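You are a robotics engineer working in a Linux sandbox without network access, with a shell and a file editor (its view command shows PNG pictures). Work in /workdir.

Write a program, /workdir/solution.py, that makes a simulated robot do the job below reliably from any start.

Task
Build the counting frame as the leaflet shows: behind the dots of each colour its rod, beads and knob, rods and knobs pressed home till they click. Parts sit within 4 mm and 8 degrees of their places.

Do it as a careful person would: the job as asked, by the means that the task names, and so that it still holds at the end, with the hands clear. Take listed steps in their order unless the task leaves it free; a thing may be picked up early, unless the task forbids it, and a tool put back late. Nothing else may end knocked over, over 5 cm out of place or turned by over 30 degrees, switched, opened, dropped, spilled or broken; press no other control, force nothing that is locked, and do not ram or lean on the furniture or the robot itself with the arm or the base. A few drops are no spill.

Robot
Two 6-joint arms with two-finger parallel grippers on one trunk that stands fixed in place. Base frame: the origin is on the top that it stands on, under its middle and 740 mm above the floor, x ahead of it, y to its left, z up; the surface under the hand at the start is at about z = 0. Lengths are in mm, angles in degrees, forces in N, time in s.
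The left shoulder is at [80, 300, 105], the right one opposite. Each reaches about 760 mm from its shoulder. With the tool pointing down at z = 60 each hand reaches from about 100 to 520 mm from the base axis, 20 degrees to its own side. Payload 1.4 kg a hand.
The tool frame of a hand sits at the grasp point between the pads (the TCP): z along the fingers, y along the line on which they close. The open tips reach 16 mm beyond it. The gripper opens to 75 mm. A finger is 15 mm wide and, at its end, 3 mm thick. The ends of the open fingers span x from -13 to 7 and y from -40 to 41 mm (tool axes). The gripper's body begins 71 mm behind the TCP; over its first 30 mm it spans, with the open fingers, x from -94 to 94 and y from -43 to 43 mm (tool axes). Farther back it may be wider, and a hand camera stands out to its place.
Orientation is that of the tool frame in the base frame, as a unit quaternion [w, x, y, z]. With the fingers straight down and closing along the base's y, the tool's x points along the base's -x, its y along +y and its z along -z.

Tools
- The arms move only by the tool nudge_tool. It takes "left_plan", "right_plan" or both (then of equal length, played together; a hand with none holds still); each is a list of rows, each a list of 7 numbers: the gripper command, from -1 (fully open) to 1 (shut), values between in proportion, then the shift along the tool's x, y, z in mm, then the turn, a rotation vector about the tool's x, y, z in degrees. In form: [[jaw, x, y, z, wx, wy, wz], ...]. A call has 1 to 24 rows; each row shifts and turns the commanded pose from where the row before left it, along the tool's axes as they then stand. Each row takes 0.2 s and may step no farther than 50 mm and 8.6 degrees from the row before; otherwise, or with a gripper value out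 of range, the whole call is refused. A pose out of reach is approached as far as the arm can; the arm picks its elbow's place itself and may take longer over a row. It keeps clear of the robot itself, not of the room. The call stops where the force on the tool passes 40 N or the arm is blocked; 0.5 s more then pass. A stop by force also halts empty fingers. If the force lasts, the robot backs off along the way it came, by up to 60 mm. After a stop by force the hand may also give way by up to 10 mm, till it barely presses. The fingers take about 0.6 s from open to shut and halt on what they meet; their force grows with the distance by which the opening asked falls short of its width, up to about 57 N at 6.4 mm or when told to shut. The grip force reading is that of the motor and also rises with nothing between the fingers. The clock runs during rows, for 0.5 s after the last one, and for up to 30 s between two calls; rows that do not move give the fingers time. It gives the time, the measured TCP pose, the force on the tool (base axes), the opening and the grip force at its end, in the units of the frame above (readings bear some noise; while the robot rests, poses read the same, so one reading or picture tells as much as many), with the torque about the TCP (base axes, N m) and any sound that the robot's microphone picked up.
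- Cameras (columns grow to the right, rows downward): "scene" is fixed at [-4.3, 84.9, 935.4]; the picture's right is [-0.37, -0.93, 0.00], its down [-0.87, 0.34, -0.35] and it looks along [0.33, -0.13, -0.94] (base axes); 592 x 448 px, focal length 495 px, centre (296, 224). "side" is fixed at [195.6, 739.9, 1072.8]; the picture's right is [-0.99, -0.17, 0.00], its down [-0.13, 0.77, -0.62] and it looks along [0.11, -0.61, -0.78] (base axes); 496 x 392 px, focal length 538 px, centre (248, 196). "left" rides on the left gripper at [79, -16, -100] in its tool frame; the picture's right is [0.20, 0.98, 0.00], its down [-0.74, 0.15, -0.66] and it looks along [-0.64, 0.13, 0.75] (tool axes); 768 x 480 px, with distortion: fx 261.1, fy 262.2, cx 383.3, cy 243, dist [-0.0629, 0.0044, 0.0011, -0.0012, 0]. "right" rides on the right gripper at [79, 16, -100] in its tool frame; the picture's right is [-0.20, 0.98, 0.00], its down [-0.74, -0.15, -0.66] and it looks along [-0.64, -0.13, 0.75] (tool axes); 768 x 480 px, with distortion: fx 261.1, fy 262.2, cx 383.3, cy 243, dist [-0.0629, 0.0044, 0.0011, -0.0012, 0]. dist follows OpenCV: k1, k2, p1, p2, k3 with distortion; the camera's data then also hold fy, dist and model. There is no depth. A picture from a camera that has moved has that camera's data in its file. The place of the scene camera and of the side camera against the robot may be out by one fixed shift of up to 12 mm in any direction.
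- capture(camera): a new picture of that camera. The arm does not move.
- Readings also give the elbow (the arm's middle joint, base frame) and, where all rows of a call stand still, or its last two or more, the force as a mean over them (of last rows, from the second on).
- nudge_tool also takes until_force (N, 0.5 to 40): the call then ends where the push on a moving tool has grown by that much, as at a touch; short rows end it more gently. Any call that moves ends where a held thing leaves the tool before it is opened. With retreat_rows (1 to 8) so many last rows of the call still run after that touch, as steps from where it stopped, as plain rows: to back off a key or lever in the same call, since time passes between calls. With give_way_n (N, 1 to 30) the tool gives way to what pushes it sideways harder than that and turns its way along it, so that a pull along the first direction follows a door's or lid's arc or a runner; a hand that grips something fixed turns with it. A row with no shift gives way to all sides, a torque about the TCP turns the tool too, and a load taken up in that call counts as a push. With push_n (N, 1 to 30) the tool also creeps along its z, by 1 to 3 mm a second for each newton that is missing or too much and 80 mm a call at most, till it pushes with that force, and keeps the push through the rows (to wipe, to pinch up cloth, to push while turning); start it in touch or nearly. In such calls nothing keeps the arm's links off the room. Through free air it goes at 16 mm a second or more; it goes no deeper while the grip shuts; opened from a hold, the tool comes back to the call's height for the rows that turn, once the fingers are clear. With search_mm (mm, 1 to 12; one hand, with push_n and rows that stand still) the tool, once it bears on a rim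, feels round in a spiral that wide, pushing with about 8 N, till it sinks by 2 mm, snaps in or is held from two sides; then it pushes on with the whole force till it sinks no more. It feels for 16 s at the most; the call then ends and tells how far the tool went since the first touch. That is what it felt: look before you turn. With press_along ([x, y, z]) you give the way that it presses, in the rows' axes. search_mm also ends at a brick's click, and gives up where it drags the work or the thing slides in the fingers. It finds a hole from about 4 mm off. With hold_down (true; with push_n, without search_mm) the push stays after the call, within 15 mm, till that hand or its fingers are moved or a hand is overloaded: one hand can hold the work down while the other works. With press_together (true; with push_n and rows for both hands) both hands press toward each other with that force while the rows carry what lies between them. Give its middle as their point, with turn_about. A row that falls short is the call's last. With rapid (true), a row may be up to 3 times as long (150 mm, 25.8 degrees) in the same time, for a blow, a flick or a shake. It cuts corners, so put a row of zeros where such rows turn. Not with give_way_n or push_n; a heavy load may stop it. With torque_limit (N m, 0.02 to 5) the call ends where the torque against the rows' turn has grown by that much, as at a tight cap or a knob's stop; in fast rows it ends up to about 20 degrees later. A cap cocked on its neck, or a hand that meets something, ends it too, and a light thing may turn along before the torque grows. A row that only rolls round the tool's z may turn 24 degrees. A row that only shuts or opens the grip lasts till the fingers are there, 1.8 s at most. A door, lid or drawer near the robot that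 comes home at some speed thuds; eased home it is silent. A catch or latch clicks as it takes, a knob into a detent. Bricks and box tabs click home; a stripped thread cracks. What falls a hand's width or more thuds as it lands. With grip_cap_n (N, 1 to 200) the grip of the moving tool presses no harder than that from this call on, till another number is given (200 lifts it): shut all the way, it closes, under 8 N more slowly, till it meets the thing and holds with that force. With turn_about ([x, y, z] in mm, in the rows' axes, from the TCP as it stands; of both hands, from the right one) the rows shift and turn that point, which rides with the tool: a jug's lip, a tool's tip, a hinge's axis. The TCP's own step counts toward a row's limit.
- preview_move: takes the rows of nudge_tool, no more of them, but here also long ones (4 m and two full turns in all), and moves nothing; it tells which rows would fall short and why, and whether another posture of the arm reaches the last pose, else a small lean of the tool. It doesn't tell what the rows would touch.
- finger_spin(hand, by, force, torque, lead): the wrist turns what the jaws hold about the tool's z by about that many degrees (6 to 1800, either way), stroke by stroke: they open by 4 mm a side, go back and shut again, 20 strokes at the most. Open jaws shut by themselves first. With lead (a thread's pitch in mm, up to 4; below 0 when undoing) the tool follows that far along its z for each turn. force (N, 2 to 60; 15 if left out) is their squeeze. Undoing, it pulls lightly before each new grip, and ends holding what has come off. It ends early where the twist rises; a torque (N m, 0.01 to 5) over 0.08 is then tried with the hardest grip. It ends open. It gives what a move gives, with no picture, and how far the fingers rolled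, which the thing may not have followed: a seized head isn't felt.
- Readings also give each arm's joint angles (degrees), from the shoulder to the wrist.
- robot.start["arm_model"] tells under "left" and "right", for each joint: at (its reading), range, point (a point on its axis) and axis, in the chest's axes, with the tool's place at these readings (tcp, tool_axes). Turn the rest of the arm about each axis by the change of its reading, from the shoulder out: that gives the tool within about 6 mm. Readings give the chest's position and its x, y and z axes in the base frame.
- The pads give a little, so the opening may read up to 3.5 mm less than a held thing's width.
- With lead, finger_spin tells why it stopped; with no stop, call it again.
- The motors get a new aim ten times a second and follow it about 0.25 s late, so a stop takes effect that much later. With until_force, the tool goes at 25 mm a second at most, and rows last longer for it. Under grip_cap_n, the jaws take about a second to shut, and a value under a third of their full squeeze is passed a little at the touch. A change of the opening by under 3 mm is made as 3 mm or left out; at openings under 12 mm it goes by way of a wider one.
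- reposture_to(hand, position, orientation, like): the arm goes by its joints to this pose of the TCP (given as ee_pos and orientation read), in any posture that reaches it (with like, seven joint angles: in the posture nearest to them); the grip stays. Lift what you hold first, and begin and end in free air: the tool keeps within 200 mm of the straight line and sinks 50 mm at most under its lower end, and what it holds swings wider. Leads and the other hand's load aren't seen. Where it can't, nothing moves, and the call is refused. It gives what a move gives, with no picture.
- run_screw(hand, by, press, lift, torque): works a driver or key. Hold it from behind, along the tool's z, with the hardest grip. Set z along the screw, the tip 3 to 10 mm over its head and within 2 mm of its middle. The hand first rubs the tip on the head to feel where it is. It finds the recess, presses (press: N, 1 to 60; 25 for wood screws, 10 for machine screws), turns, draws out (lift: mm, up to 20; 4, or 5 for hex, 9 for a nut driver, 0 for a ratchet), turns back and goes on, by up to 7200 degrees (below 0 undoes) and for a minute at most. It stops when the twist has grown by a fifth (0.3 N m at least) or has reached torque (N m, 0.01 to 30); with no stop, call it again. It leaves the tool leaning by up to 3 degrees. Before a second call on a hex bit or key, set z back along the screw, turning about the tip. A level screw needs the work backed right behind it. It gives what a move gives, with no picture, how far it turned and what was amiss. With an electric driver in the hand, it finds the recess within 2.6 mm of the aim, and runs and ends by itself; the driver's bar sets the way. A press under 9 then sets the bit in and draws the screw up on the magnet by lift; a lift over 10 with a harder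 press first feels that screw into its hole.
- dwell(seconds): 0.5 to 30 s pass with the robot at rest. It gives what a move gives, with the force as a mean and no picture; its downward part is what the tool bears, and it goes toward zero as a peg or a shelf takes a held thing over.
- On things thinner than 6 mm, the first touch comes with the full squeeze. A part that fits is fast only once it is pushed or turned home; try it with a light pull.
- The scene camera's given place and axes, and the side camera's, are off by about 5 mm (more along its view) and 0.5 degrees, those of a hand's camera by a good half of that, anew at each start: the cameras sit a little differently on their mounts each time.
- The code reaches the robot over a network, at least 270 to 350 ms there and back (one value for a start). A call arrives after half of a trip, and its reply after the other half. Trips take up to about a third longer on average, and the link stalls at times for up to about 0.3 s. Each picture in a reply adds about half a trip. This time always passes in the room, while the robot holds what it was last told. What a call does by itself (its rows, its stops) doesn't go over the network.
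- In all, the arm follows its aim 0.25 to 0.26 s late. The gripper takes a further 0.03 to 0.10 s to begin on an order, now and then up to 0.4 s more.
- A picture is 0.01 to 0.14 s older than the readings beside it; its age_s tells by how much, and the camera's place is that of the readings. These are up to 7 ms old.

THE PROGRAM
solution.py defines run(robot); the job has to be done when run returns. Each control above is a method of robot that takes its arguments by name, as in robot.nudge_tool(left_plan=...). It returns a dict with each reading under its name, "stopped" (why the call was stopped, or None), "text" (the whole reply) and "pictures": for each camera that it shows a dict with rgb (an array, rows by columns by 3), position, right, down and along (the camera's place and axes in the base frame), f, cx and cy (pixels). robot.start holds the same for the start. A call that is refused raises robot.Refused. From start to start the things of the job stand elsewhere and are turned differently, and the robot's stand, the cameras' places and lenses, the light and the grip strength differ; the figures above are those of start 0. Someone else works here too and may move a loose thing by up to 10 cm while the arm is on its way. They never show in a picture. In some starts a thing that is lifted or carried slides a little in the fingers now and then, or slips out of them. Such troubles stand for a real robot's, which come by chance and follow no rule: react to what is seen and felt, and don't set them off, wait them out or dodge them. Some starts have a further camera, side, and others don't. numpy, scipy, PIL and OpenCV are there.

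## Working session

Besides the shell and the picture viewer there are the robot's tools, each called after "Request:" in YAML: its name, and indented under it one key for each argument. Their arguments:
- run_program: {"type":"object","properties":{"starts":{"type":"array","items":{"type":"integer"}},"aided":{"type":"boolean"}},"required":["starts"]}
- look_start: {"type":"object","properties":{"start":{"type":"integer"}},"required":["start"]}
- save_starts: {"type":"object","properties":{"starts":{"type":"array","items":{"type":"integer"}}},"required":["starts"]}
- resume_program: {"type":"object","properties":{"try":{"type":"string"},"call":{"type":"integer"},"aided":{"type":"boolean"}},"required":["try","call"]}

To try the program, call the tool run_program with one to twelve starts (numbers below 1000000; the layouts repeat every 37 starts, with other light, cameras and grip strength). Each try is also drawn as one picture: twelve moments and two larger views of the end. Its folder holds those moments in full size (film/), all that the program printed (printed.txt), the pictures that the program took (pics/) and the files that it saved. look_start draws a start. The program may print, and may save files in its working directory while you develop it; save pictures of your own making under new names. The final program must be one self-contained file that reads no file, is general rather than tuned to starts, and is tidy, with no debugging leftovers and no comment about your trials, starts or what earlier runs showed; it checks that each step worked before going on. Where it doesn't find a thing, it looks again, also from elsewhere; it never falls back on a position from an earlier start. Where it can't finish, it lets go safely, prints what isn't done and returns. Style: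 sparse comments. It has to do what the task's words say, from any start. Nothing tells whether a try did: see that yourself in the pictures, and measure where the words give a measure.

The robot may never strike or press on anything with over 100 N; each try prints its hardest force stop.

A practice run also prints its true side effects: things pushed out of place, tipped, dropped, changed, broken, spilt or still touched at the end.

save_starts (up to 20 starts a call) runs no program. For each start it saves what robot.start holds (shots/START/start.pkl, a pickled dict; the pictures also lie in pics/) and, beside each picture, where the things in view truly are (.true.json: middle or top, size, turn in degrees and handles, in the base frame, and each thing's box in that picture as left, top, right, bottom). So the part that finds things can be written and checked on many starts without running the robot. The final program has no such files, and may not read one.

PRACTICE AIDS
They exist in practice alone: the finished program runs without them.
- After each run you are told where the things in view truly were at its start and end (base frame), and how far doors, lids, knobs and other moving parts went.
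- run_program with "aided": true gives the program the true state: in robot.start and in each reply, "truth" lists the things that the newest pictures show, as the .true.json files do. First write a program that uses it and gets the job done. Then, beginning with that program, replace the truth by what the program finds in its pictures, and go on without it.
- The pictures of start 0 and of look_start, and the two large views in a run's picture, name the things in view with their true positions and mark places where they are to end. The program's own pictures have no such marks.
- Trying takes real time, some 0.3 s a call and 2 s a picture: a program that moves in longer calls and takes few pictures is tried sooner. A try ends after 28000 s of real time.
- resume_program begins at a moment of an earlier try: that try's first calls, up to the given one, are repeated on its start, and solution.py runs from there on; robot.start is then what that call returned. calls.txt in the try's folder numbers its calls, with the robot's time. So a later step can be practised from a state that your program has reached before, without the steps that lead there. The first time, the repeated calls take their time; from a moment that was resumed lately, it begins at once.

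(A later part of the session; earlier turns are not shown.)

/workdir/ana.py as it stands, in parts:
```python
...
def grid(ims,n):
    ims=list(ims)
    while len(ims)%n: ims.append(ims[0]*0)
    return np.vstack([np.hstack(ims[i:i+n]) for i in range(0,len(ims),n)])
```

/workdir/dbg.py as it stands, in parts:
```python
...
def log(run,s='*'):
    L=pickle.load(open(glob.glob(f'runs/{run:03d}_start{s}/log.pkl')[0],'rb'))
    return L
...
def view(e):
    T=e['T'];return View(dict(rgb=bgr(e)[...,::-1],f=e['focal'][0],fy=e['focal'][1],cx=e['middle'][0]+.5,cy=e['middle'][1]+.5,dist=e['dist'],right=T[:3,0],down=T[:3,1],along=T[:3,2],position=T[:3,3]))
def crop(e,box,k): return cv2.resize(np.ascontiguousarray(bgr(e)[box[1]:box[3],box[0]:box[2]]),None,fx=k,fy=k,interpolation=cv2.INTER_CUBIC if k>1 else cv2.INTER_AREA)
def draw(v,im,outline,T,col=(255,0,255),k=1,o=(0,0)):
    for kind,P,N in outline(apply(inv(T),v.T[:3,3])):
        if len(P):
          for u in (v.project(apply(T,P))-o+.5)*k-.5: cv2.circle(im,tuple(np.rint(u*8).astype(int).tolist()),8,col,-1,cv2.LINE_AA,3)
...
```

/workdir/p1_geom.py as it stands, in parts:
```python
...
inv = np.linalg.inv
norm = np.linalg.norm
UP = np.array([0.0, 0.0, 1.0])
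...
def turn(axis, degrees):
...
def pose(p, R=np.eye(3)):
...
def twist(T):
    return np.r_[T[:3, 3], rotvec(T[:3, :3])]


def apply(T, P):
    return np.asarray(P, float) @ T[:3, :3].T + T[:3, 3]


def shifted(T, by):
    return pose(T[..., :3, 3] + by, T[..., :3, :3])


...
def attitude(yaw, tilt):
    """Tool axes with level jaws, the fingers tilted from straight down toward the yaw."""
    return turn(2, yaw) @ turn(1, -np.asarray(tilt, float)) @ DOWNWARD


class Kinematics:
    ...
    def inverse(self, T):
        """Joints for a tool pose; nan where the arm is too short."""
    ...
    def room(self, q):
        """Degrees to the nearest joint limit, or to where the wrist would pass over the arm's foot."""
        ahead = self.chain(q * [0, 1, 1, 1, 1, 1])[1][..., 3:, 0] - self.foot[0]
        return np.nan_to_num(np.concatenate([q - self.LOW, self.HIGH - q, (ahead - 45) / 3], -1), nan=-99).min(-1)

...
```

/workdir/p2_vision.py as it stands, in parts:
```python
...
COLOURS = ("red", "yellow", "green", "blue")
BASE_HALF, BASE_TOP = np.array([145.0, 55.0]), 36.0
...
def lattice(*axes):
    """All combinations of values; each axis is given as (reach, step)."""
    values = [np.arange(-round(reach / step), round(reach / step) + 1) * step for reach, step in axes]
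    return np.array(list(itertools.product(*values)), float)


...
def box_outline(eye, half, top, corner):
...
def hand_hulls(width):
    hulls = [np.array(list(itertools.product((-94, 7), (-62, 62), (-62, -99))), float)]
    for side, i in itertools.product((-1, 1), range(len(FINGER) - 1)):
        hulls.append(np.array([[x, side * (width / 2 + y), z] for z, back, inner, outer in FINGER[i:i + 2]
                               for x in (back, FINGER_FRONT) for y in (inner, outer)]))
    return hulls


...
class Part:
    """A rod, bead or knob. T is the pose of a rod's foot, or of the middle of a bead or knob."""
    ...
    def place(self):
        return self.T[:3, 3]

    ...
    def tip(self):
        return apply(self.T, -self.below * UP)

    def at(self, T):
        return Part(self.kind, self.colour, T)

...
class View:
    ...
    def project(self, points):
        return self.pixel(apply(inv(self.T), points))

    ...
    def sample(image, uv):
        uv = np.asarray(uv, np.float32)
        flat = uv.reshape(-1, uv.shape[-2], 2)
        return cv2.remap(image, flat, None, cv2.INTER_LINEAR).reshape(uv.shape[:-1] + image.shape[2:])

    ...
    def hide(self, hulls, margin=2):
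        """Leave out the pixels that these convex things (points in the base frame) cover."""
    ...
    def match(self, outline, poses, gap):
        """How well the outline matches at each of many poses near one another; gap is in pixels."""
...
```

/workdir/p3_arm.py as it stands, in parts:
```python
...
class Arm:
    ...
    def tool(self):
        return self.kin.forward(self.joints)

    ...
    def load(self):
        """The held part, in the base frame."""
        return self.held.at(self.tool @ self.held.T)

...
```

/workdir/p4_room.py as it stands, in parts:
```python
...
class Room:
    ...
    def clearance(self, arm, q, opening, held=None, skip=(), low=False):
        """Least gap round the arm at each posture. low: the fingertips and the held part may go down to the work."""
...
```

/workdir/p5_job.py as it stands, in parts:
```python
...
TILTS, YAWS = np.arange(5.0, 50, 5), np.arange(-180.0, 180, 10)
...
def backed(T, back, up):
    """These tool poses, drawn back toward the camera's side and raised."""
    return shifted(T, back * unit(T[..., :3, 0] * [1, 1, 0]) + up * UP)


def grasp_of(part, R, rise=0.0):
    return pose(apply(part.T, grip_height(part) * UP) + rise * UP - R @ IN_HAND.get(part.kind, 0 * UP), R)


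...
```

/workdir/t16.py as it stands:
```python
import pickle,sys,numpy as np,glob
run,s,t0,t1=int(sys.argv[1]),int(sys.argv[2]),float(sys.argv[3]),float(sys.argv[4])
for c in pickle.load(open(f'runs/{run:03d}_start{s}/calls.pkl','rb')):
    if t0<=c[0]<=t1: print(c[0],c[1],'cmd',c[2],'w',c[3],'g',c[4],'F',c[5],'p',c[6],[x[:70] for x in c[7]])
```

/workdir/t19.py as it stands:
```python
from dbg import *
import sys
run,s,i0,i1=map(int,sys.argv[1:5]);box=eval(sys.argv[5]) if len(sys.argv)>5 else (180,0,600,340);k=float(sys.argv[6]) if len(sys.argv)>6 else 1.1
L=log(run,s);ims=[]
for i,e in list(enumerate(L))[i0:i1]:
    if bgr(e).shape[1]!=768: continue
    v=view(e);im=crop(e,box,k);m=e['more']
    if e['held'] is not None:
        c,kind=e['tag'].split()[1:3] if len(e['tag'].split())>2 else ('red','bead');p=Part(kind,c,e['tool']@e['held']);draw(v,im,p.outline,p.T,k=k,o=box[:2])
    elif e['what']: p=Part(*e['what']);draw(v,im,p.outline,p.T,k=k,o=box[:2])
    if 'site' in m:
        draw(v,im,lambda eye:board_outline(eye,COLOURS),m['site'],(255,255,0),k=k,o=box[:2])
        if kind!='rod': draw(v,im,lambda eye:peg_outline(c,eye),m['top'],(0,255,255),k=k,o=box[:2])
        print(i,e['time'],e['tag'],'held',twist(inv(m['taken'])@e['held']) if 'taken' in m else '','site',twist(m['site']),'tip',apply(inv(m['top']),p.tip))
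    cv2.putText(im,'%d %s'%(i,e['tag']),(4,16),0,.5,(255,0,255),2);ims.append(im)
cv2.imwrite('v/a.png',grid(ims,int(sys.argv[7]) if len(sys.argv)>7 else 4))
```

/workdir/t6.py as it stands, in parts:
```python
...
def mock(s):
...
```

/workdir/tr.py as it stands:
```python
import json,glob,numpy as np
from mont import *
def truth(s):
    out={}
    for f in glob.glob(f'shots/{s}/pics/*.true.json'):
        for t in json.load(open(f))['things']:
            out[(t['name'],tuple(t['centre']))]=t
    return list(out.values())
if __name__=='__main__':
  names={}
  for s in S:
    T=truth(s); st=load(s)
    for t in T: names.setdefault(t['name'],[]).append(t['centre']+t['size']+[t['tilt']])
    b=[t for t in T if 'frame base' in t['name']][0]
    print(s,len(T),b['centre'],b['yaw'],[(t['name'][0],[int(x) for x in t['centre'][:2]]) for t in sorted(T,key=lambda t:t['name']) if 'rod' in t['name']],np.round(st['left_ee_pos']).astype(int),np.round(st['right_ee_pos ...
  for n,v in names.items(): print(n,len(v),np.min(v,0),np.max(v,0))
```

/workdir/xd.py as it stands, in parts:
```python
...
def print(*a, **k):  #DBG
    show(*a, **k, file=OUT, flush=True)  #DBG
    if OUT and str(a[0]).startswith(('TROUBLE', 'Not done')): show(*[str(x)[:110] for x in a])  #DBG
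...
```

View /workdir/v/a.png

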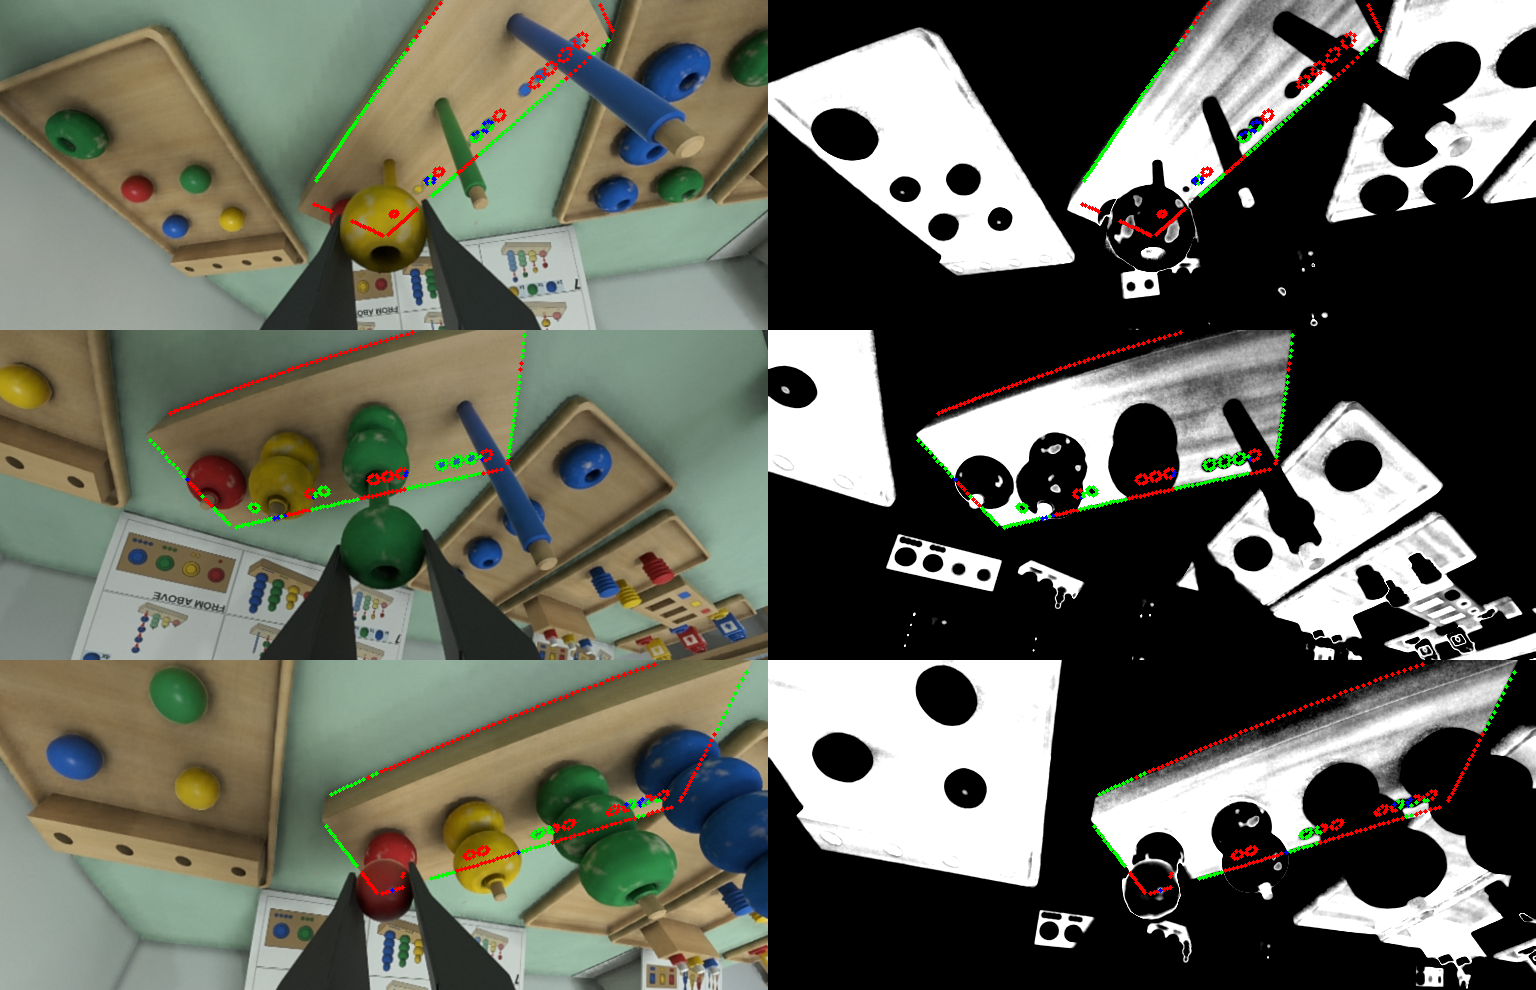

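```bash
cd /workdir && cat > t31.py <<'EOF'
from dbg import *
import sys
np.set_printoptions(precision=2,suppress=True,linewidth=200)
for d in sorted(glob.glob('runs/02[5]_*/log.pkl')+glob.glob('runs/03[01]_*/log.pkl')):
    L=[e for e in pickle.load(open(d,'rb')) if 'site' in e['more'] and e['tag'].startswith('held')]
    out={}
    for e in L[::max(1,len(L)//10)]:
        v=view(e);v=v.hide([apply(e['tool'],P) for P in hand_hulls(e['width'])],6);site=e['more']['site'];eye=apply(inv(site),v.T[:3,3])
        side='l' if (inv(e['tool'])@e['T'])[1,3]<0 else 'r'
        col=np.max([v.maps[c] for c in COLOURS],0)
        def add(k,P):
            if len(P)==0: return
            uv=v.project(apply(site,P));ok=(v.sample(v.clear,uv)>.99)&(v.sample(col,uv)<.5)
            out.setdefault((side,k),[]).append(v.sample(v.chroma,uv)[ok])
        add('top',lattice((135,10),(45,10),(0,1))+36*UP)
        for _,P,N in box_outline(eye,BASE_HALF,36,5):
            if P[0,2]==0: add('side',P+4*UP);add('table',P+4*N)
            else: add('table',P+4*N)
    for s in 'lr':
        if (s,'top') in out:
            print(d[5:16],s,*['%s r%s b%.2f'%(k,np.percentile(np.vstack(out[s,k])[:,0],[15,50,85]),np.median(np.vstack(out[s,k])[:,1])) for k in ('top','side','table') if (s,k) in out and len(np.vstack(out[s,k]))>5])
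EOF
python3 t31.py
```

```text
025_start1/ l top r[0.29 0.3  0.32] b-0.45 table r[-0.03 -0.02 -0.  ] b-0.27
025_start1/ r top r[0.21 0.23 0.25] b-0.41 side r[0.08 0.12 0.15] b-0.36 table r[-0.08 -0.07 -0.04] b-0.23
025_start18 r top r[0.19 0.21 0.22] b-0.34 side r[0.05 0.08 0.14] b-0.30 table r[-0.11 -0.1  -0.08] b-0.18
025_start2/ r top r[0.14 0.15 0.17] b-0.36 side r[0.03 0.07 0.1 ] b-0.34 table r[-0.15 -0.14 -0.12] b-0.18
025_start29 r top r[0.18 0.2  0.22] b-0.39 side r[0.05 0.08 0.11] b-0.37 table r[-0.12 -0.11 -0.08] b-0.22
025_start34 l top r[0.17 0.18 0.21] b-0.39 side r[0.06 0.08 0.1 ] b-0.35 table r[-0.13 -0.12 -0.1 ] b-0.21
025_start34 r top r[0.16 0.17 0.19] b-0.35 side r[0.02 0.04 0.08] b-0.30 table r[-0.13 -0.12 -0.11] b-0.17
025_start5/ r top r[0.21 0.22 0.24] b-0.40 side r[0.13 0.14 0.15] b-0.39 table r[-0.1  -0.09 -0.08] b-0.22
025_start8/ l top r[0.23 0.25 0.26] b-0.36 side r[0.1  0.11 0.16] b-0.30 table r[-0.09 -0.08 -0.06] b-0.18
025_start8/ r top r[0.16 0.17 0.18] b-0.30 side r[0.06 0.08 0.1 ] b-0.32 table r[-0.15 -0.14 -0.12] b-0.14
030_start10 l top r[0.17 0.21 0.23] b-0.38 side r[0.07 0.08 0.1 ] b-0.32 table r[-0.11 -0.1   0.13] b-0.21
030_start10 r top r[0.19 0.21 0.23] b-0.37 side r[0.08 0.11 0.14] b-0.35 table r[-0.11 -0.09 -0.05] b-0.20
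030_start11 r top r[0.16 0.19 0.21] b-0.39 side r[0.04 0.07 0.1 ] b-0.33 table r[-0.13 -0.11 -0.08] b-0.21
030_start12 r top r[0.2  0.24 0.27] b-0.38 side r[0.14 0.17 0.18] b-0.34 table r[-0.06 -0.05 -0.03] b-0.22
030_start14 l top r[0.19 0.21 0.24] b-0.41 side r[0.09 0.1  0.12] b-0.37 table r[-0.1  -0.09 -0.08] b-0.22
030_start14 r top r[0.21 0.24 0.27] b-0.43 side r[0.08 0.1  0.13] b-0.37 table r[-0.06 -0.04 -0.03] b-0.28
030_start15 l top r[0.21 0.23 0.26] b-0.43 side r[0.12 0.13 0.15] b-0.37 table r[-0.09 -0.07 -0.06] b-0.24
030_start15 r top r[0.2  0.23 0.26] b-0.43 side r[0.09 0.13 0.17] b-0.38 table r[-0.07 -0.04 -0.02] b-0.29
030_start16 l top r[0.24 0.26 0.28] b-0.40 side r[0.08 0.1  0.11] b-0.30 table r[-0.06 -0.05 -0.04] b-0.23
030_start16 r top r[0.22 0.24 0.26] b-0.39 side r[0.1  0.14 0.16] b-0.36 table r[-0.07 -0.06 -0.04] b-0.22
030_start19 l top r[0.22 0.23 0.27] b-0.47 side r[0.09 0.12 0.15] b-0.42 table r[-0.07 -0.06  0.02] b-0.31
030_start19 r top r[0.24 0.25 0.28] b-0.50 side r[0.1  0.1  0.13] b-0.43 table r[-0.05 -0.04  0.26] b-0.33
030_start9/ r top r[0.2  0.22 0.23] b-0.38 side r[0.13 0.13 0.14] b-0.33 table r[-0.08 -0.07 -0.05] b-0.20
031_start10 r top r[0.19 0.21 0.23] b-0.36 side r[0.05 0.07 0.11] b-0.31 table r[-0.11 -0.09 -0.04] b-0.19
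031_start12 r top r[0.21 0.24 0.27] b-0.38 side r[0.13 0.16 0.18] b-0.34 table r[-0.06 -0.05 -0.03] b-0.22
031_start14 l top r[0.19 0.21 0.24] b-0.41 side r[0.08 0.08 0.09] b-0.33 table r[-0.1  -0.09 -0.08] b-0.22
031_start14 r top r[0.22 0.23 0.25] b-0.42 side r[0.09 0.13 0.18] b-0.38 table r[-0.06 -0.05 -0.03] b-0.25
031_start16 l top r[0.24 0.26 0.28] b-0.40 side r[0.08 0.09 0.11] b-0.31 table r[-0.06 -0.05 -0.03] b-0.21
031_start16 r top r[0.22 0.24 0.26] b-0.40 side r[0.09 0.14 0.17] b-0.37 table r[-0.07 -0.06 -0.05] b-0.22
031_start19 l top r[0.21 0.23 0.26] b-0.47 side r[0.07 0.08 0.09] b-0.40 table r[-0.07 -0.07  0.06] b-0.31
031_start19 r top r[0.24 0.25 0.28] b-0.51 side r[0.1  0.11 0.14] b-0.43 table r[-0.05 -0.04  0.25] b-0.34
031_start20 l top r[0.16 0.19 0.21] b-0.33 side r[0.06 0.08 0.1 ] b-0.28 table r[-0.13 -0.12 -0.11] b-0.16
031_start20 r top r[0.11 0.13 0.15] b-0.31 side r[-0.02 -0.    0.04] b-0.28 table r[-0.18 -0.17 -0.16] b-0.13
031_start21 r top r[0.18 0.2  0.22] b-0.37 side r[0.05 0.07 0.09] b-0.32 table r[-0.12 -0.11 -0.09] b-0.21
031_start9/ r top r[0.2  0.21 0.22] b-0.36 table r[-0.08 -0.07 -0.07] b-0.21
```

```bash
cd /workdir && python3 t19.py 31 9 13 21 "(250,0,520,270)" 1.5 4; python3 - <<'EOF'
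from dbg import *
L=log(31,9)
for i in range(11,22):
    e=L[i];tr=e['truth'];tr=tr['things'] if isinstance(tr,dict) else tr
    print(i,e['tag'],[t for t in tr if 'blue rod' in t['name']], e['tool'] is not None and e['tool'][:3,3])
print([t for t in tr if 'frame base' in t['name']])
EOF
```

```text
13 366.2 held blue rod 0.93 1.00 held [-2.35 -1.98 -0.69 -0.37  1.05 -0.01] site [ 290.15 -237.33   -0.19   -0.49   -0.09  -31.09] tip [-7.15 -2.5  11.36]
14 369.1 held blue rod 0.93 1.00 held [-1.9  -2.07 -0.57 -0.4   0.83 -0.01] site [ 289.89 -237.05    0.01   -0.52   -0.14  -30.98] tip [-3.74 -2.44  6.04]
15 372.4 touch blue rod held  site [ 289.85 -237.14   -0.17   -0.52   -0.08  -30.93] tip [ 1.04  0.5  -2.7 ]
16 375.7 touch blue rod held  site [ 289.63 -237.41   -0.28   -0.57   -0.08  -31.02] tip [ 2.04  1.07 -3.06]
17 389.1 touch blue rod held  site [ 289.66 -236.59   -0.11   -0.49   -0.    -31.09] tip [ 4.01  1.37 -2.03]
18 396.0 held blue rod 0.94 1.00 held [-3.64 -1.92 -0.54 -0.35  1.65 -0.01] site [ 289.81 -236.44   -0.2    -0.49   -0.01  -31.  ] tip [-1.97 -0.78 10.81]
19 398.8 held blue rod 0.93 1.00 held [-3.21 -2.02 -0.51 -0.39  1.45 -0.01] site [ 289.75 -236.67    0.24   -0.5    -0.14  -31.01] tip [-4.1  -2.11  4.4 ]
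20 402.2 touch blue rod held  site [ 289.73 -236.65   -0.14   -0.52   -0.1   -31.02] tip [ 1.67  1.58 -2.86]
11 held blue rod 0.93 1.00 [] [ 387.78 -489.97  159.58]
12 held blue rod 0.90 1.00 [] [ 344.84 -283.01  186.08]
13 held blue rod 0.93 1.00 [] [ 394.34 -281.94  166.92]
14 held blue rod 0.93 1.00 [] [ 395.93 -282.63  161.94]
15 touch blue rod [] [ 403.28 -282.59  152.65]
16 touch blue rod [] [ 405.54 -282.79  151.96]
17 touch blue rod [] [ 386.3  -282.98  154.67]
18 held blue rod 0.94 1.00 [] [ 397.87 -281.41  166.34]
19 held blue rod 0.93 1.00 [] [ 395.26 -281.93  160.54]
20 touch blue rod [] [ 403.3  -281.88  152.67]
21 touch blue rod [] [ 404.84 -282.02  152.37]
[{'name': 'counting frame base', 'centre': [287.0, -241.0, 18.0], 'size': [290.0, 110.0, 36.0], 'yaw': -32.0, 'tilt': 0, 'foot_top_z': [0.0, 36.0]}]
```

View /workdir/v/a.png

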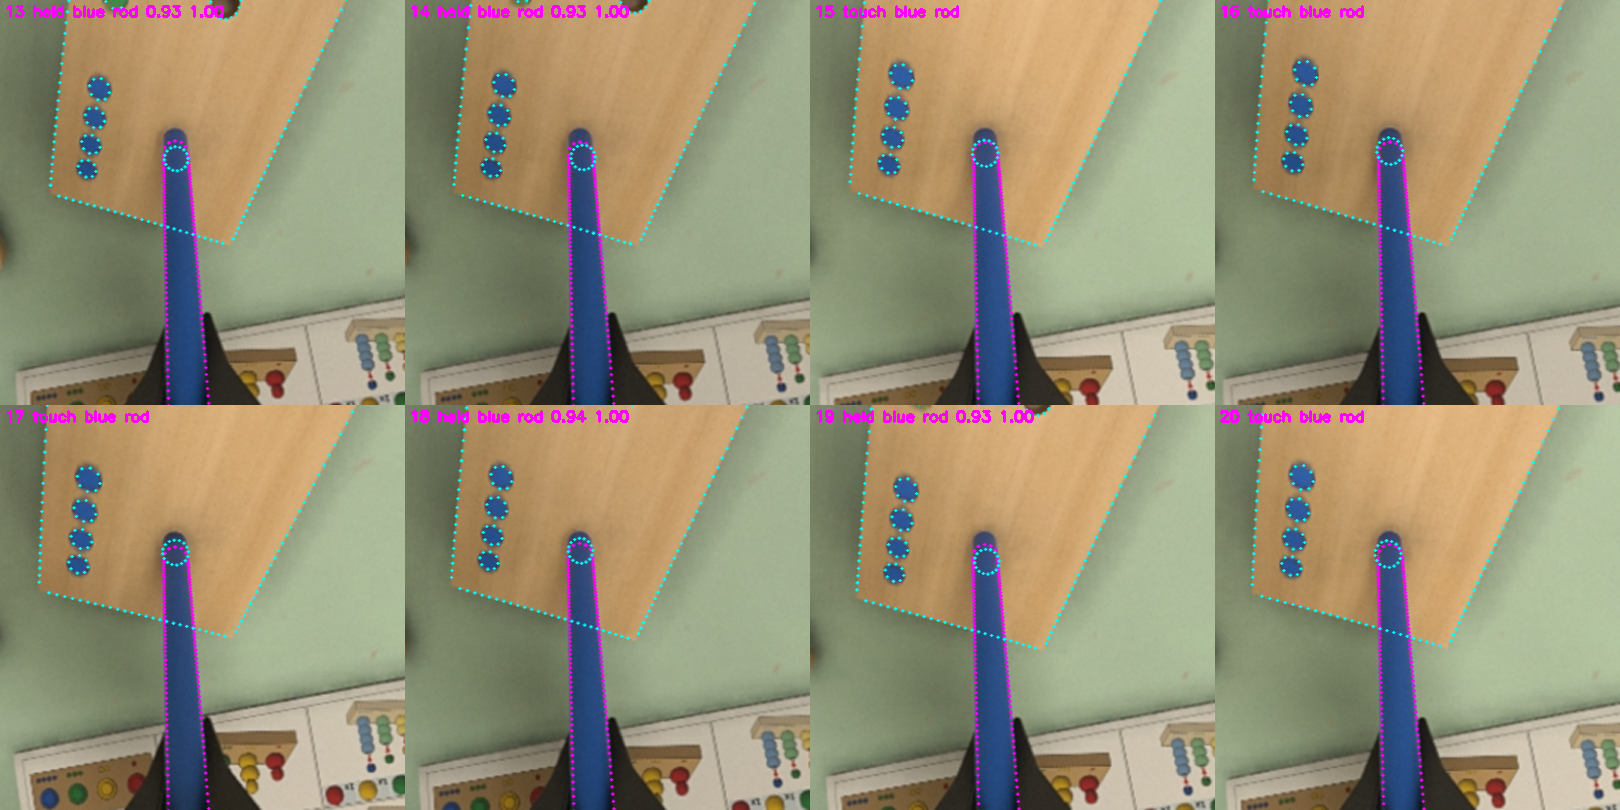

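```bash
cd /workdir && python3 - <<'EOF'
from dbg import *
np.set_printoptions(precision=2,suppress=True,linewidth=200)
L=log(31,9);e=L[14];v=view(e)
p=Part('rod','blue',e['tool']@e['held']);u=v.project(p.tip[None])[0];print(u)
x=int(round(u[0]))
for y in range(int(u[1])-24,int(u[1])+14,2): print(y,v.rgb[y,x],v.chroma[y,x],v.maps['blue'][y,x],v.maps['wood'][y,x])
ims=[]
for i in (11,12,14):
    e=L[i];v=view(e);p=Part('rod','blue',e['tool']@e['held']);box=(330,60,410,140)
    im=crop(e,box,6);draw(v,im,p.outline,p.T,k=6,o=box[:2]);ims.append(im)
    print(twist(inv(e['more']['taken'])@e['held']))
cv2.imwrite('v/a.png',grid(ims,3))
EOF
```

```text
[366.63 102.05]
78 [174.76 140.78  96.73] [ 0.21 -0.35] 0.0 1.0
80 [165.88 132.85  90.43] [ 0.21 -0.36] 0.0 1.0
82 [160.08 129.1   88.77] [ 0.2  -0.35] 0.0 1.0
84 [139.81 117.28  96.13] [ 0.17 -0.18] 0.0 0.50206333
86 [71.17 72.65 92.47] [-0.02  0.22] 0.41846955 0.0
88 [ 52.57  66.81 103.4 ] [-0.21  0.4 ] 1.0 0.0
90 [ 52.41  68.24 106.31] [-0.23  0.41] 1.0 0.0
92 [ 51.71  67.84 105.84] [-0.24  0.41] 1.0 0.0
94 [ 53.08  69.94 108.46] [-0.24  0.4 ] 1.0 0.0
96 [ 51.7   69.41 109.51] [-0.26  0.42] 1.0 0.0
98 [ 49.89  67.93 109.67] [-0.27  0.44] 1.0 0.0
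100 [ 48.93  68.8  111.63] [-0.3   0.44] 1.0 0.0
102 [ 49.73  69.25 113.77] [-0.29  0.46] 1.0 0.0
104 [ 49.34  69.33 115.15] [-0.3   0.47] 1.0 0.0
106 [ 48.45  69.36 114.36] [-0.32  0.46] 1.0 0.0
108 [ 47.86  69.36 114.27] [-0.33  0.46] 1.0 0.0
110 [ 47.01  69.17 114.14] [-0.34  0.46] 1.0 0.0
112 [ 46.83  69.   114.69] [-0.34  0.47] 1.0 0.0
114 [ 45.98  68.26 113.84] [-0.35  0.47] 1.0 0.0
[-1.37 -2.02 -0.52 -0.38  0.58 -0.  ]
[-0.88 -2.28 -0.5  -0.48  0.36 -0.  ]
[-1.9  -2.07 -0.57 -0.4   0.83 -0.01]
```

View /workdir/v/a.png

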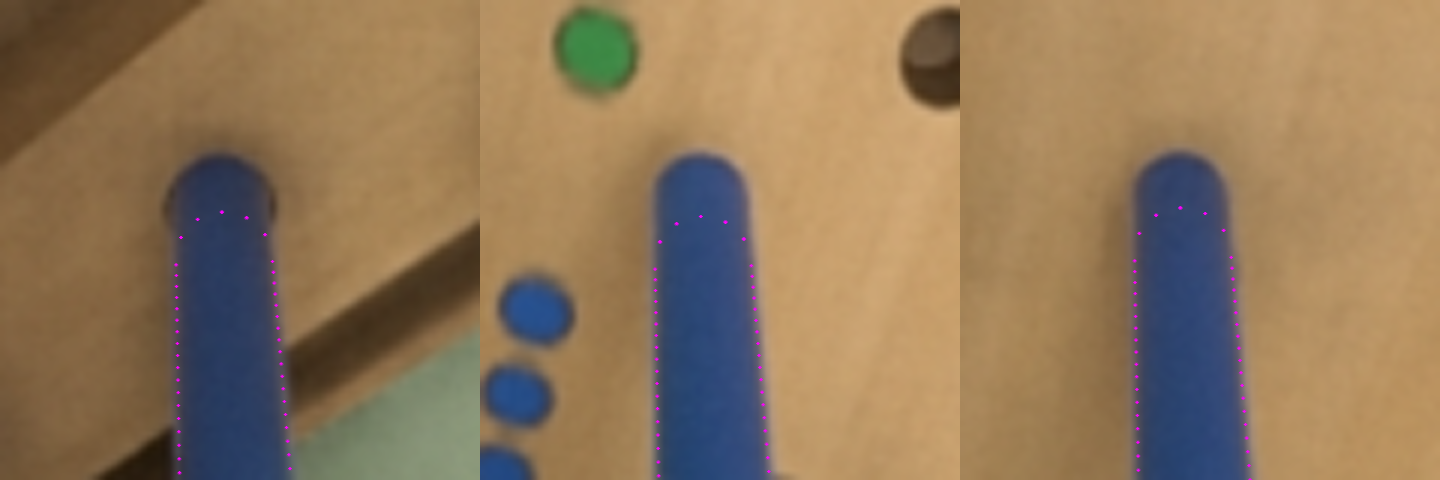

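```bash
cd /workdir && python3 - <<'EOF'
from dbg import *
np.set_printoptions(precision=1,suppress=True,linewidth=250)
L=log(31,9);e=L[14];v=view(e);tool=e['tool'];taken=e['more']['taken']
foot=-inv(taken)[2,3]*UP
outline=functools.partial(rod_outline,'blue',foot=foot,high=-foot[2]-18)
T,G=tool@taken@pose(-foot),lattice((16,1),(16,.7))
guesses=T@pose(G[:,:1]*UP)@pose([0,0,0],turn(1,G[:,1]))
for name,sl in (('tip',slice(2,4)),('peg',slice(4,None))):
    s=v.match(lambda eye:outline(eye)[sl],guesses,3).reshape(33,-1);print(name,[len(x[1]) for x in outline(apply(inv(T),v.T[:3,3]))[sl]]);print(s[4:-4:4,12:-12])
s=v.match(lambda eye:outline(eye)[2:],guesses,3)-norm(G,axis=1)/12;print(G[s.argmax()])
im=crop(e,(180,0,600,480),2);p=Part('rod','blue',tool@e['held']);draw(v,im,p.outline,p.T,k=2,o=(180,0));cv2.imwrite('v/a.png',im)
EOF
```

```text
tip [5, 5]
[[0.4 0.5 0.6 0.8 0.9 1.1 1.2 1.5 1.8 2.4 3.3 4.7 5.6 5.4 3.8 1.5 0.3 0.  0.  0.  0.  0.  0. ]
 [0.4 0.5 0.6 0.8 0.9 1.1 1.3 1.5 1.8 2.1 2.6 3.4 4.7 5.8 6.  4.7 2.3 0.5 0.  0.  0.  0.  0. ]
 [0.4 0.5 0.6 0.8 0.9 1.1 1.3 1.5 1.8 2.1 2.4 2.8 3.4 4.6 5.9 6.4 5.6 3.2 0.8 0.1 0.  0.  0. ]
 [0.4 0.6 0.7 0.8 0.9 1.  1.3 1.5 1.8 2.1 2.4 2.8 3.1 3.6 4.5 5.9 6.6 6.2 4.3 1.4 0.2 0.  0. ]
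 [0.4 0.5 0.7 0.8 0.9 1.1 1.3 1.5 1.8 2.1 2.4 2.8 3.1 3.4 3.7 4.4 5.6 6.6 6.6 5.2 2.3 0.4 0. ]
 [0.5 0.5 0.7 0.8 0.9 1.1 1.3 1.5 1.7 2.1 2.4 2.8 3.2 3.4 3.7 4.  4.4 5.3 6.4 6.7 5.8 3.3 0.9]
 [0.6 0.6 0.7 0.8 0.9 1.1 1.3 1.5 1.8 2.1 2.4 2.8 3.1 3.5 3.7 4.  4.2 4.5 5.  6.  6.5 6.1 4.2]]
peg [5, 5, 5, 7, 7]
[[-0.6 -0.7 -0.9 -1.2 -1.4 -1.7 -1.9 -2.1 -2.2 -2.4 -2.4 -2.3 -2.2 -2.1 -1.9 -1.8 -1.7 -1.5 -1.4 -1.4 -1.4 -1.4 -1.4]
 [ 1.   1.1  1.1  1.1  1.1  1.1  1.1  1.1  1.2  1.2  1.3  1.2  1.2  1.1  0.9  0.8  0.6  0.4  0.2  0.  -0.2 -0.3 -0.5]
 [ 3.9  4.   4.2  4.3  4.3  4.4  4.3  4.2  4.   3.8  3.5  3.2  2.9  2.6  2.3  2.   1.9  1.9  2.1  2.3  2.7  3.2  3.7]
 [10.  11.4 13.  14.6 16.  16.8 17.1 17.1 16.7 16.  15.1 14.  12.8 11.4  9.9  8.5  7.1  5.8  4.9  4.   3.3  2.8  2.4]
 [ 8.6  7.8  7.3  6.9  6.6  6.2  5.9  5.5  5.1  4.6  4.2  3.7  3.2  2.8  2.4  2.   1.6  1.3  1.1  0.9  0.7  0.6  0.4]
 [ 4.2  4.   3.8  3.6  3.3  3.1  2.8  2.6  2.3  2.   1.8  1.6  1.4  1.2  1.1  0.9  0.8  0.7  0.6  0.5  0.4  0.3  0.3]
 [ 0.3  0.2  0.2  0.1  0.1  0.   0.   0.   0.   0.   0.   0.   0.   0.   0.   0.   0.   0.   0.   0.   0.   0.  -0. ]]
[ 2.  -7.7]
```

View /workdir/v/a.png

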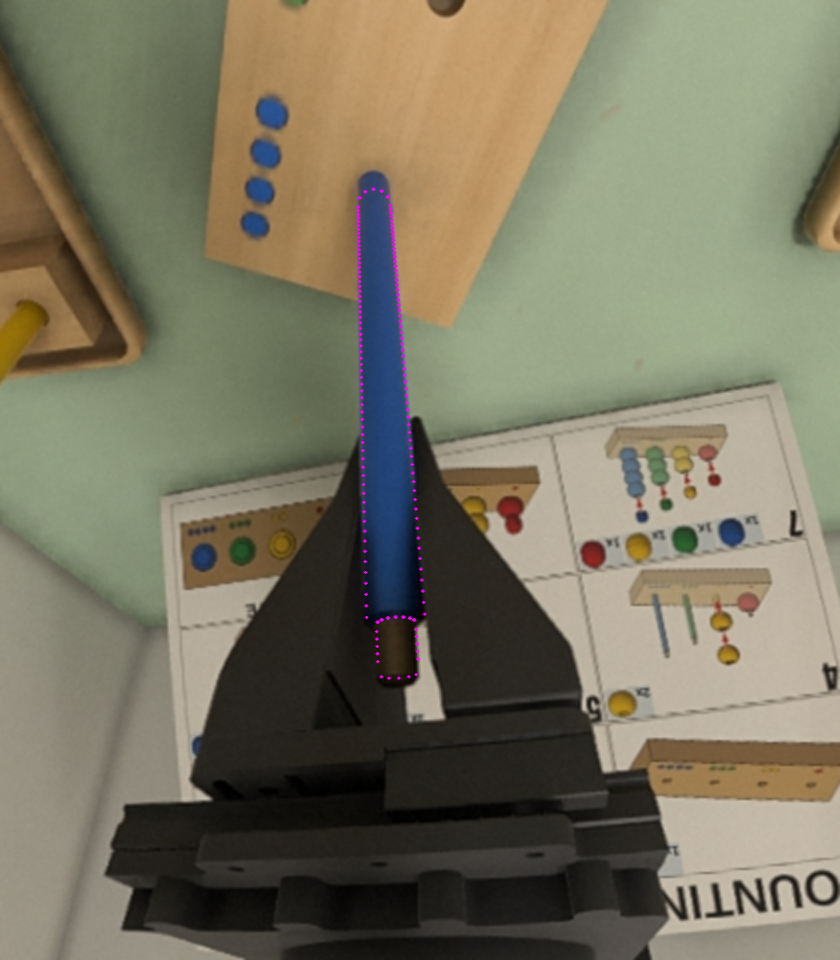

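```bash
cd /workdir && grep -E "^(stock|trays|left|right|==|  board)" runs/031_start16/debug.txt | cut -c1-200; grep -E "^(stock|trays|left|right|==|  board)" runs/030_start16/debug.txt | cut -c1-200 | head -16; python3 t16.py 31 21 495 516 | cut -c1-250; grep -B22 "was refused" runs/031_start21/debug.txt | head -30 | cut -c1-160
```

```text
  board 0 scene 273.0 False
left 118 5 right 89 10 board [-11.6  -8.2   0.3] res [1.7 1.2 1.5 0.6 0.6 1.5 3.  1.6 0.4 1.6]
stock 18 [('red rod', 0.4)] rest [('blue knob', 1.2), ('green knob', 1.2), ('yellow knob', 1.3), ('blue knob', 0.6), ('green knob', 0.6), ('red knob', 0.5), ('blue knob', 0.5), ('green knob', 0.5), ('
trays [(np.float64(224.0), np.float64(1.0), array([310.6, 234.1])), (np.float64(191.0), np.float64(0.85), array([ 278.6, -322. ]))]
right 156 5 left 138 10 board [-1.6 -0.5  0.3] res [2.6 2.7 2.2 1.5 2.5 1.6 3.3 2.5 1.5 3.  1.4 1.4 3.  1.9 1.2 2.1 3.3 2.8 2.4 0.5]
== blue rod right burden 0 tilt 20  366.6 [ 385.6 -297.     9. ]
== green rod right burden 14 tilt 45  446.6 [ 392.8 -394.4    9. ]
== yellow rod right burden 1 tilt 10  530.9 [ 381.9 -249.7    9. ]
== red rod right burden 0 tilt 20  613.9 [ 387.6 -345.     9. ]
== red bead left burden 5 tilt 20  697.5 [347.8 274.4  22. ]
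== yellow bead left burden 26 tilt 5  770.9 [203.6 297.9  22. ]
  board 0 scene 204.0 [ 0.9  0.7  0.3 -0.1  0.2 -0.5]
stock 12 [] rest [('green knob', 0.8), ('blue knob', 0.8), ('red knob', 0.6), ('green knob', 0.6), ('blue knob', 0.6), ('green knob', 0.6), ('blue knob', 0.5), ('green knob', 0.5), ('red knob', 0.5), 
  board 0 scene 208.0 [ 0.9  0.7  0.3 -0.1  0.2 -0.5]
stock 12 [] rest [('red knob', 1.3), ('green knob', 1.2), ('blue knob', 1.3), ('yellow knob', 1.2), ('blue knob', 0.6), ('green knob', 0.6), ('blue knob', 0.5), ('green knob', 0.5), ('yellow knob', 0.
  board 0 scene 207.0 [ 0.9  0.7  0.3 -0.2  0.1 -0.5]
stock 12 [] rest [('red knob', 1.2), ('yellow knob', 1.3), ('green knob', 1.2), ('blue knob', 1.2), ('blue knob', 0.6), ('green knob', 0.6), ('blue knob', 0.5), ('green knob', 0.5), ('yellow knob', 0.
  board 0 scene 202.0 [ 0.9  0.7  0.6 -0.2  0.3 -0.5]
stock 12 [] rest [('blue knob', 1.1), ('blue knob', 0.6), ('green knob', 0.6), ('blue knob', 0.5), ('green knob', 0.5), ('yellow knob', 0.5), ('green knob', 0.9), ('red knob', 0.5), ('yellow knob', 0.
  board 0 scene 273.0 False
left 118 5 right 89 10 board [-11.7  -7.9   0.6] res [2.  1.8 2.2 0.5 0.5 2.  3.  1.5 0.4 2. ]
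stock 18 [('red rod', 0.5)] rest [] [ 382.  -443.   455.2]
trays [(np.float64(224.0), np.float64(1.0), array([310.8, 234.5])), (np.float64(192.0), np.float64(0.85), array([ 278.6, -321.6]))]
right 157 5 left 138 10 board [-1.5 -0.8  0.2] res [2.9 2.6 2.5 1.3 2.1 1.5 3.4 2.8 1.1 3.2 1.3 1.3 3.2 1.8 1.4 2.1 3.5 2.2 2.3 0.6]
== blue rod right burden 0 tilt 20  377.6 [ 384.9 -295.2    9. ]
== green rod right burden 10 tilt 45  456.6 [ 390.1 -391.5    9. ]
== yellow rod right burden 1 tilt 10  541.1 [ 380.8 -248.     9. ]
== red rod right burden 0 tilt 20  621.6 [ 387.4 -343.1    9. ]
== red bead left burden 4 tilt 20  698.3 [347.4 274.3  22. ]
== yellow bead left burden 23 tilt 15  767.8 [203.1 297.   22. ]
== yellow bead right burden 36 tilt 5  843.6 [ 176.5 -290.9   22. ]
== green bead left burden 8 tilt 20  921.8 [420.2 259.4  22. ]
== green bead left burden 8 tilt 20  993.1 [274.9 281.5  22. ]
== green bead right burden 21 tilt 30  1053.2 [ 183.8 -370.3   22. ]
== blue bead right burden 5 tilt 25  1124.5 [260.7 200.   22. ]
497.3 right cmd 0 w 10.6 g 57.2 F [0.5, -0.8, 8.5] p [259.8, -307.6, 94.1] []
502.9 right cmd 0 w 10.6 g 57.0 F [3.2, 1.2, 9.8] p [261.8, -307.2, 92.7] ['heard: snap']
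505.3 right cmd 0 w 10.6 g 57.0 F [-1.6, -0.1, -12.8] p [274.9, -312.2, 113.6] []
507.4 right cmd 30.0 w 29.7 g 0.0 F [-1.0, -0.4, -2.3] p [296.2, -310.2, 140.7] []
509.4 right cmd 34.0 w 29.7 g 0.1 F [0.8, -1.0, 1.3] p [296.2, -309.8, 140.7] []
515.0 right cmd 34.0 w 33.6 g 0.0 F [-1.7, 0.1, -5.9] p [305.7, -306.5, 426.1] []
  seen [0.1 0.3 0.2] 0.91 1.0 [-0.4 -0.4]
  miss [ 0.4 -0.3  1.4]
shut [61.1 -0.1 60.9] p [ 374.4 -645.2   97.9] F [-2.6, 2.1, -0.5] w 10.4 g 56.9
  held [-0.3  0.  -1.4] 0.6236867734957807
  fit burden 1 yaw -20 [ 21.3 -45.2 130.4  63.8 -24.5 -33.4]
  hover [-1.1 -2.1  0.7]
  hover [ 4.   1.8 -3.6]
  hover [ 6.3 -3.3 -5.9]
  hover [0.5 0.5 0.3]
  touch [-5.4 -0.6 -3.4] level 0.0 F [-2.9, 0.9, -2.3]
  slid [ 4.6 -1.8 -7.3] F [-3.3, 0.6, -2.9]
  END rod [  9.5  -1.4 -15.7] F [1.7, -0.6, 1.7] IN
  press 8 0.0 p [ 270.  -301.3  104.1] F [2.9, -0.3, 8.8] w 10.6 g 57.0
   !! 490.5 ["right hand out of reach, approached as far as the arm can: row 4 (row 4: the arm would meet the robot's body; short by 4.0 mm and 1.0 degrees)"]
  press 14 0.0 p [ 269.3 -301.3  103.1] F [3.6, 0.0, 11.6] w 10.6 g 56.8
   !! 491.6 ["right hand out of reach, approached as far as the arm can: row 1 (row 1: the arm would meet the robot's body; short by 4.0 mm and 1.0 degrees)"]
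  press 20 0.0 p [ 269.1 -301.   102.9] F [3.6, 0.7, 11.6] w 10.6 g 57.1
  press 20 1.2 p [ 269.7 -301.1  100.3] F [0.5, -0.8, 8.5] w 10.6 g 57.2
   !! 502.9 ['heard: snap']
  press 26 1.0 p [ 272.  -301.    98.6] F [3.2, 1.2, 9.8] w 10.6 g 57.0
  home [9.5 1.8 8.9]
== yellow rod right burden 1 tilt 10  507.4 [ 381.2 -500.4    9. ]
TROUBLE a move was refused: row 1 steps farther than a row can; nothing moved 509.4 30
Trying again: a move was refused: row 1 steps farther than a row can; nothing moved
```

```bash
cd /workdir && cat > t32.py <<'EOF'
from t6 import *
np.set_printoptions(precision=0,suppress=True,linewidth=250)
J=mock(16);room=J.room;arm=J.arms[1]
p=[p for p in room.loose if p.name=='yellow bead' and p.place[1]<0][0];print(p.place)
C=pickle.load(open('runs/031_start21/calls.pkl','rb'))
for dx in (0,-6):
  q=p.at(shifted(p.T,np.array([dx,-3,0])));room.loose[room.loose.index(p)]=q;p=q
  for arm in J.arms[::-1]:
    for tilt in (-30,-20,-10,0,5,10,20,30,45,55):
        g=grasp_of(p,attitude(YAWS,tilt));runs=np.stack([backed(g,10,50),shifted(g,30*UP),g],1)
        qq=arm.kin.inverse(runs);r=arm.room(qq).min(1);gap=np.array([room.clearance(arm,x,57,None,[p],True).min() if np.isfinite(x).all() else -99 for x in qq])
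        i=np.argmax(np.minimum(r,gap))
        if r[i]>-50: print(dx,arm.side,tilt,YAWS[i],'room %.1f gap %.1f'%(r[i],gap[i]),qq[i,-1],qq[i,0])
EOF
python3 t32.py
```

```text
[ 182. -288.   22.]
0 right -30 80.0 room 11.2 gap 1.4 [ 42.   1. 140.  63. -18.  34.] [ 40.  -8. 135.  77. -19.  36.]
0 right -20 -20.0 room 10.7 gap 7.9 [ -7.   1. 134.  64.   5. -13.] [ -6.  -6. 128.  77.   5. -13.]
0 right -10 -30.0 room 14.2 gap 9.3 [ -8. -11. 140.  60.   4. -21.] [ -7. -17. 133.  74.   4. -23.]
0 right 0 -30.0 room 16.9 gap 12.6 [ -4. -22. 145.  57.  -0. -26.] [ -3. -27. 136.  71.  -0. -27.]
0 right 5 -30.0 room 18.0 gap 8.9 [ -2. -28. 147.  56.  -2. -28.] [  0. -32. 138.  70.  -2. -30.]
0 right 10 -30.0 room 18.9 gap 4.6 [  1. -33. 149.  55.  -5. -31.] [  4. -37. 139.  69.  -6. -33.]
0 right 20 90.0 room 9.5 gap -6.5 [ -4. -32. 149.  65.  20.  95.] [ -9. -33. 138.  78.  20.  99.]
0 right 30 -90.0 room -4.5 gap -6.7 [  25.  -24.  147.   71.  -27. -118.] [  29.  -25.  136.   85.  -26. -123.]
0 right 45 -70.0 room -11.0 gap -11.2 [  46.  -19.  149.   73.  -39. -125.] [  50.  -21.  139.   89.  -38. -129.]
0 right 55 -70.0 room -25.8 gap -33.3 [  55.   -6.  148.   78.  -42. -141.] [  58.  -11.  139.   94.  -40. -144.]
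0 left -30 60.0 room -16.2 gap 1.4 [-69.  57.  53.  50. -23. 133.] [-70.  60.  37.  63. -22. 134.]
0 left -20 80.0 room -38.1 gap 7.9 [-74.  56.  52.  55.  -9. 156.] [-75.  62.  27.  72.  -8. 156.]
0 left 45 -70.0 room 27.2 gap -7.3 [-80.  48.  69.  19.   7.   7.] [-80.  43.  65.  27.   7.   7.]
0 left 55 -130.0 room 5.0 gap -33.2 [-69.  59.  50.  36. -46. -46.] [-68.  57.  42.  47. -46. -48.]
-6 right -30 60.0 room 9.2 gap 1.4 [ 32.   5. 136.  66. -13.  24.] [ 31.  -3. 131.  79. -14.  26.]
-6 right -20 60.0 room 11.6 gap 3.4 [ 29.  -6. 140.  63. -10.  29.] [ 27. -13. 134.  76. -11.  31.]
-6 right -10 -30.0 room 13.7 gap 6.1 [-10. -12. 141.  61.   3. -20.] [ -8. -19. 134.  74.   4. -21.]
-6 right 0 -30.0 room 16.2 gap 7.4 [ -6. -23. 146.  58.  -0. -24.] [ -4. -29. 137.  72.  -0. -26.]
-6 right 5 -30.0 room 17.2 gap 3.8 [ -3. -29. 148.  57.  -2. -27.] [ -1. -34. 138.  71.  -2. -29.]
-6 right 10 -30.0 room 18.0 gap -0.5 [ -0. -35. 150.  56.  -5. -29.] [  2. -39. 140.  70.  -5. -32.]
-6 right 20 90.0 room 8.2 gap -12.4 [ -6. -34. 150.  66.  20.  96.] [-11. -34. 138.  80.  20. 101.]
-6 right 30 -90.0 room -4.6 gap -12.8 [  25.  -26.  148.   72.  -27. -118.] [  29.  -27.  137.   86.  -26. -123.]
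-6 right 45 -70.0 room -12.3 gap -17.8 [  47.  -20.  150.   74.  -39. -126.] [  51.  -23.  140.   90.  -37. -130.]
-6 right 55 -80.0 room -31.3 gap -33.3 [  51.   -2.  145.   80.  -38. -147.] [  54.   -8.  137.   96.  -36. -149.]
-6 left -30 60.0 room -16.9 gap 1.4 [-70.  57.  53.  49. -23. 134.] [-71.  60.  36.  63. -22. 135.]
-6 left -20 80.0 room -38.8 gap 6.7 [-75.  56.  51.  55.  -8. 156.] [-75.  64.  25.  73.  -8. 157.]
-6 left 45 -110.0 room 14.4 gap -7.3 [-74.  54.  57.  30. -25. -27.] [-73.  50.  52.  39. -25. -28.]
-6 left 55 -120.0 room 23.8 gap -33.2 [-71.  52.  65.  20. -38. -34.] [-70.  48.  61.  29. -39. -35.]
```

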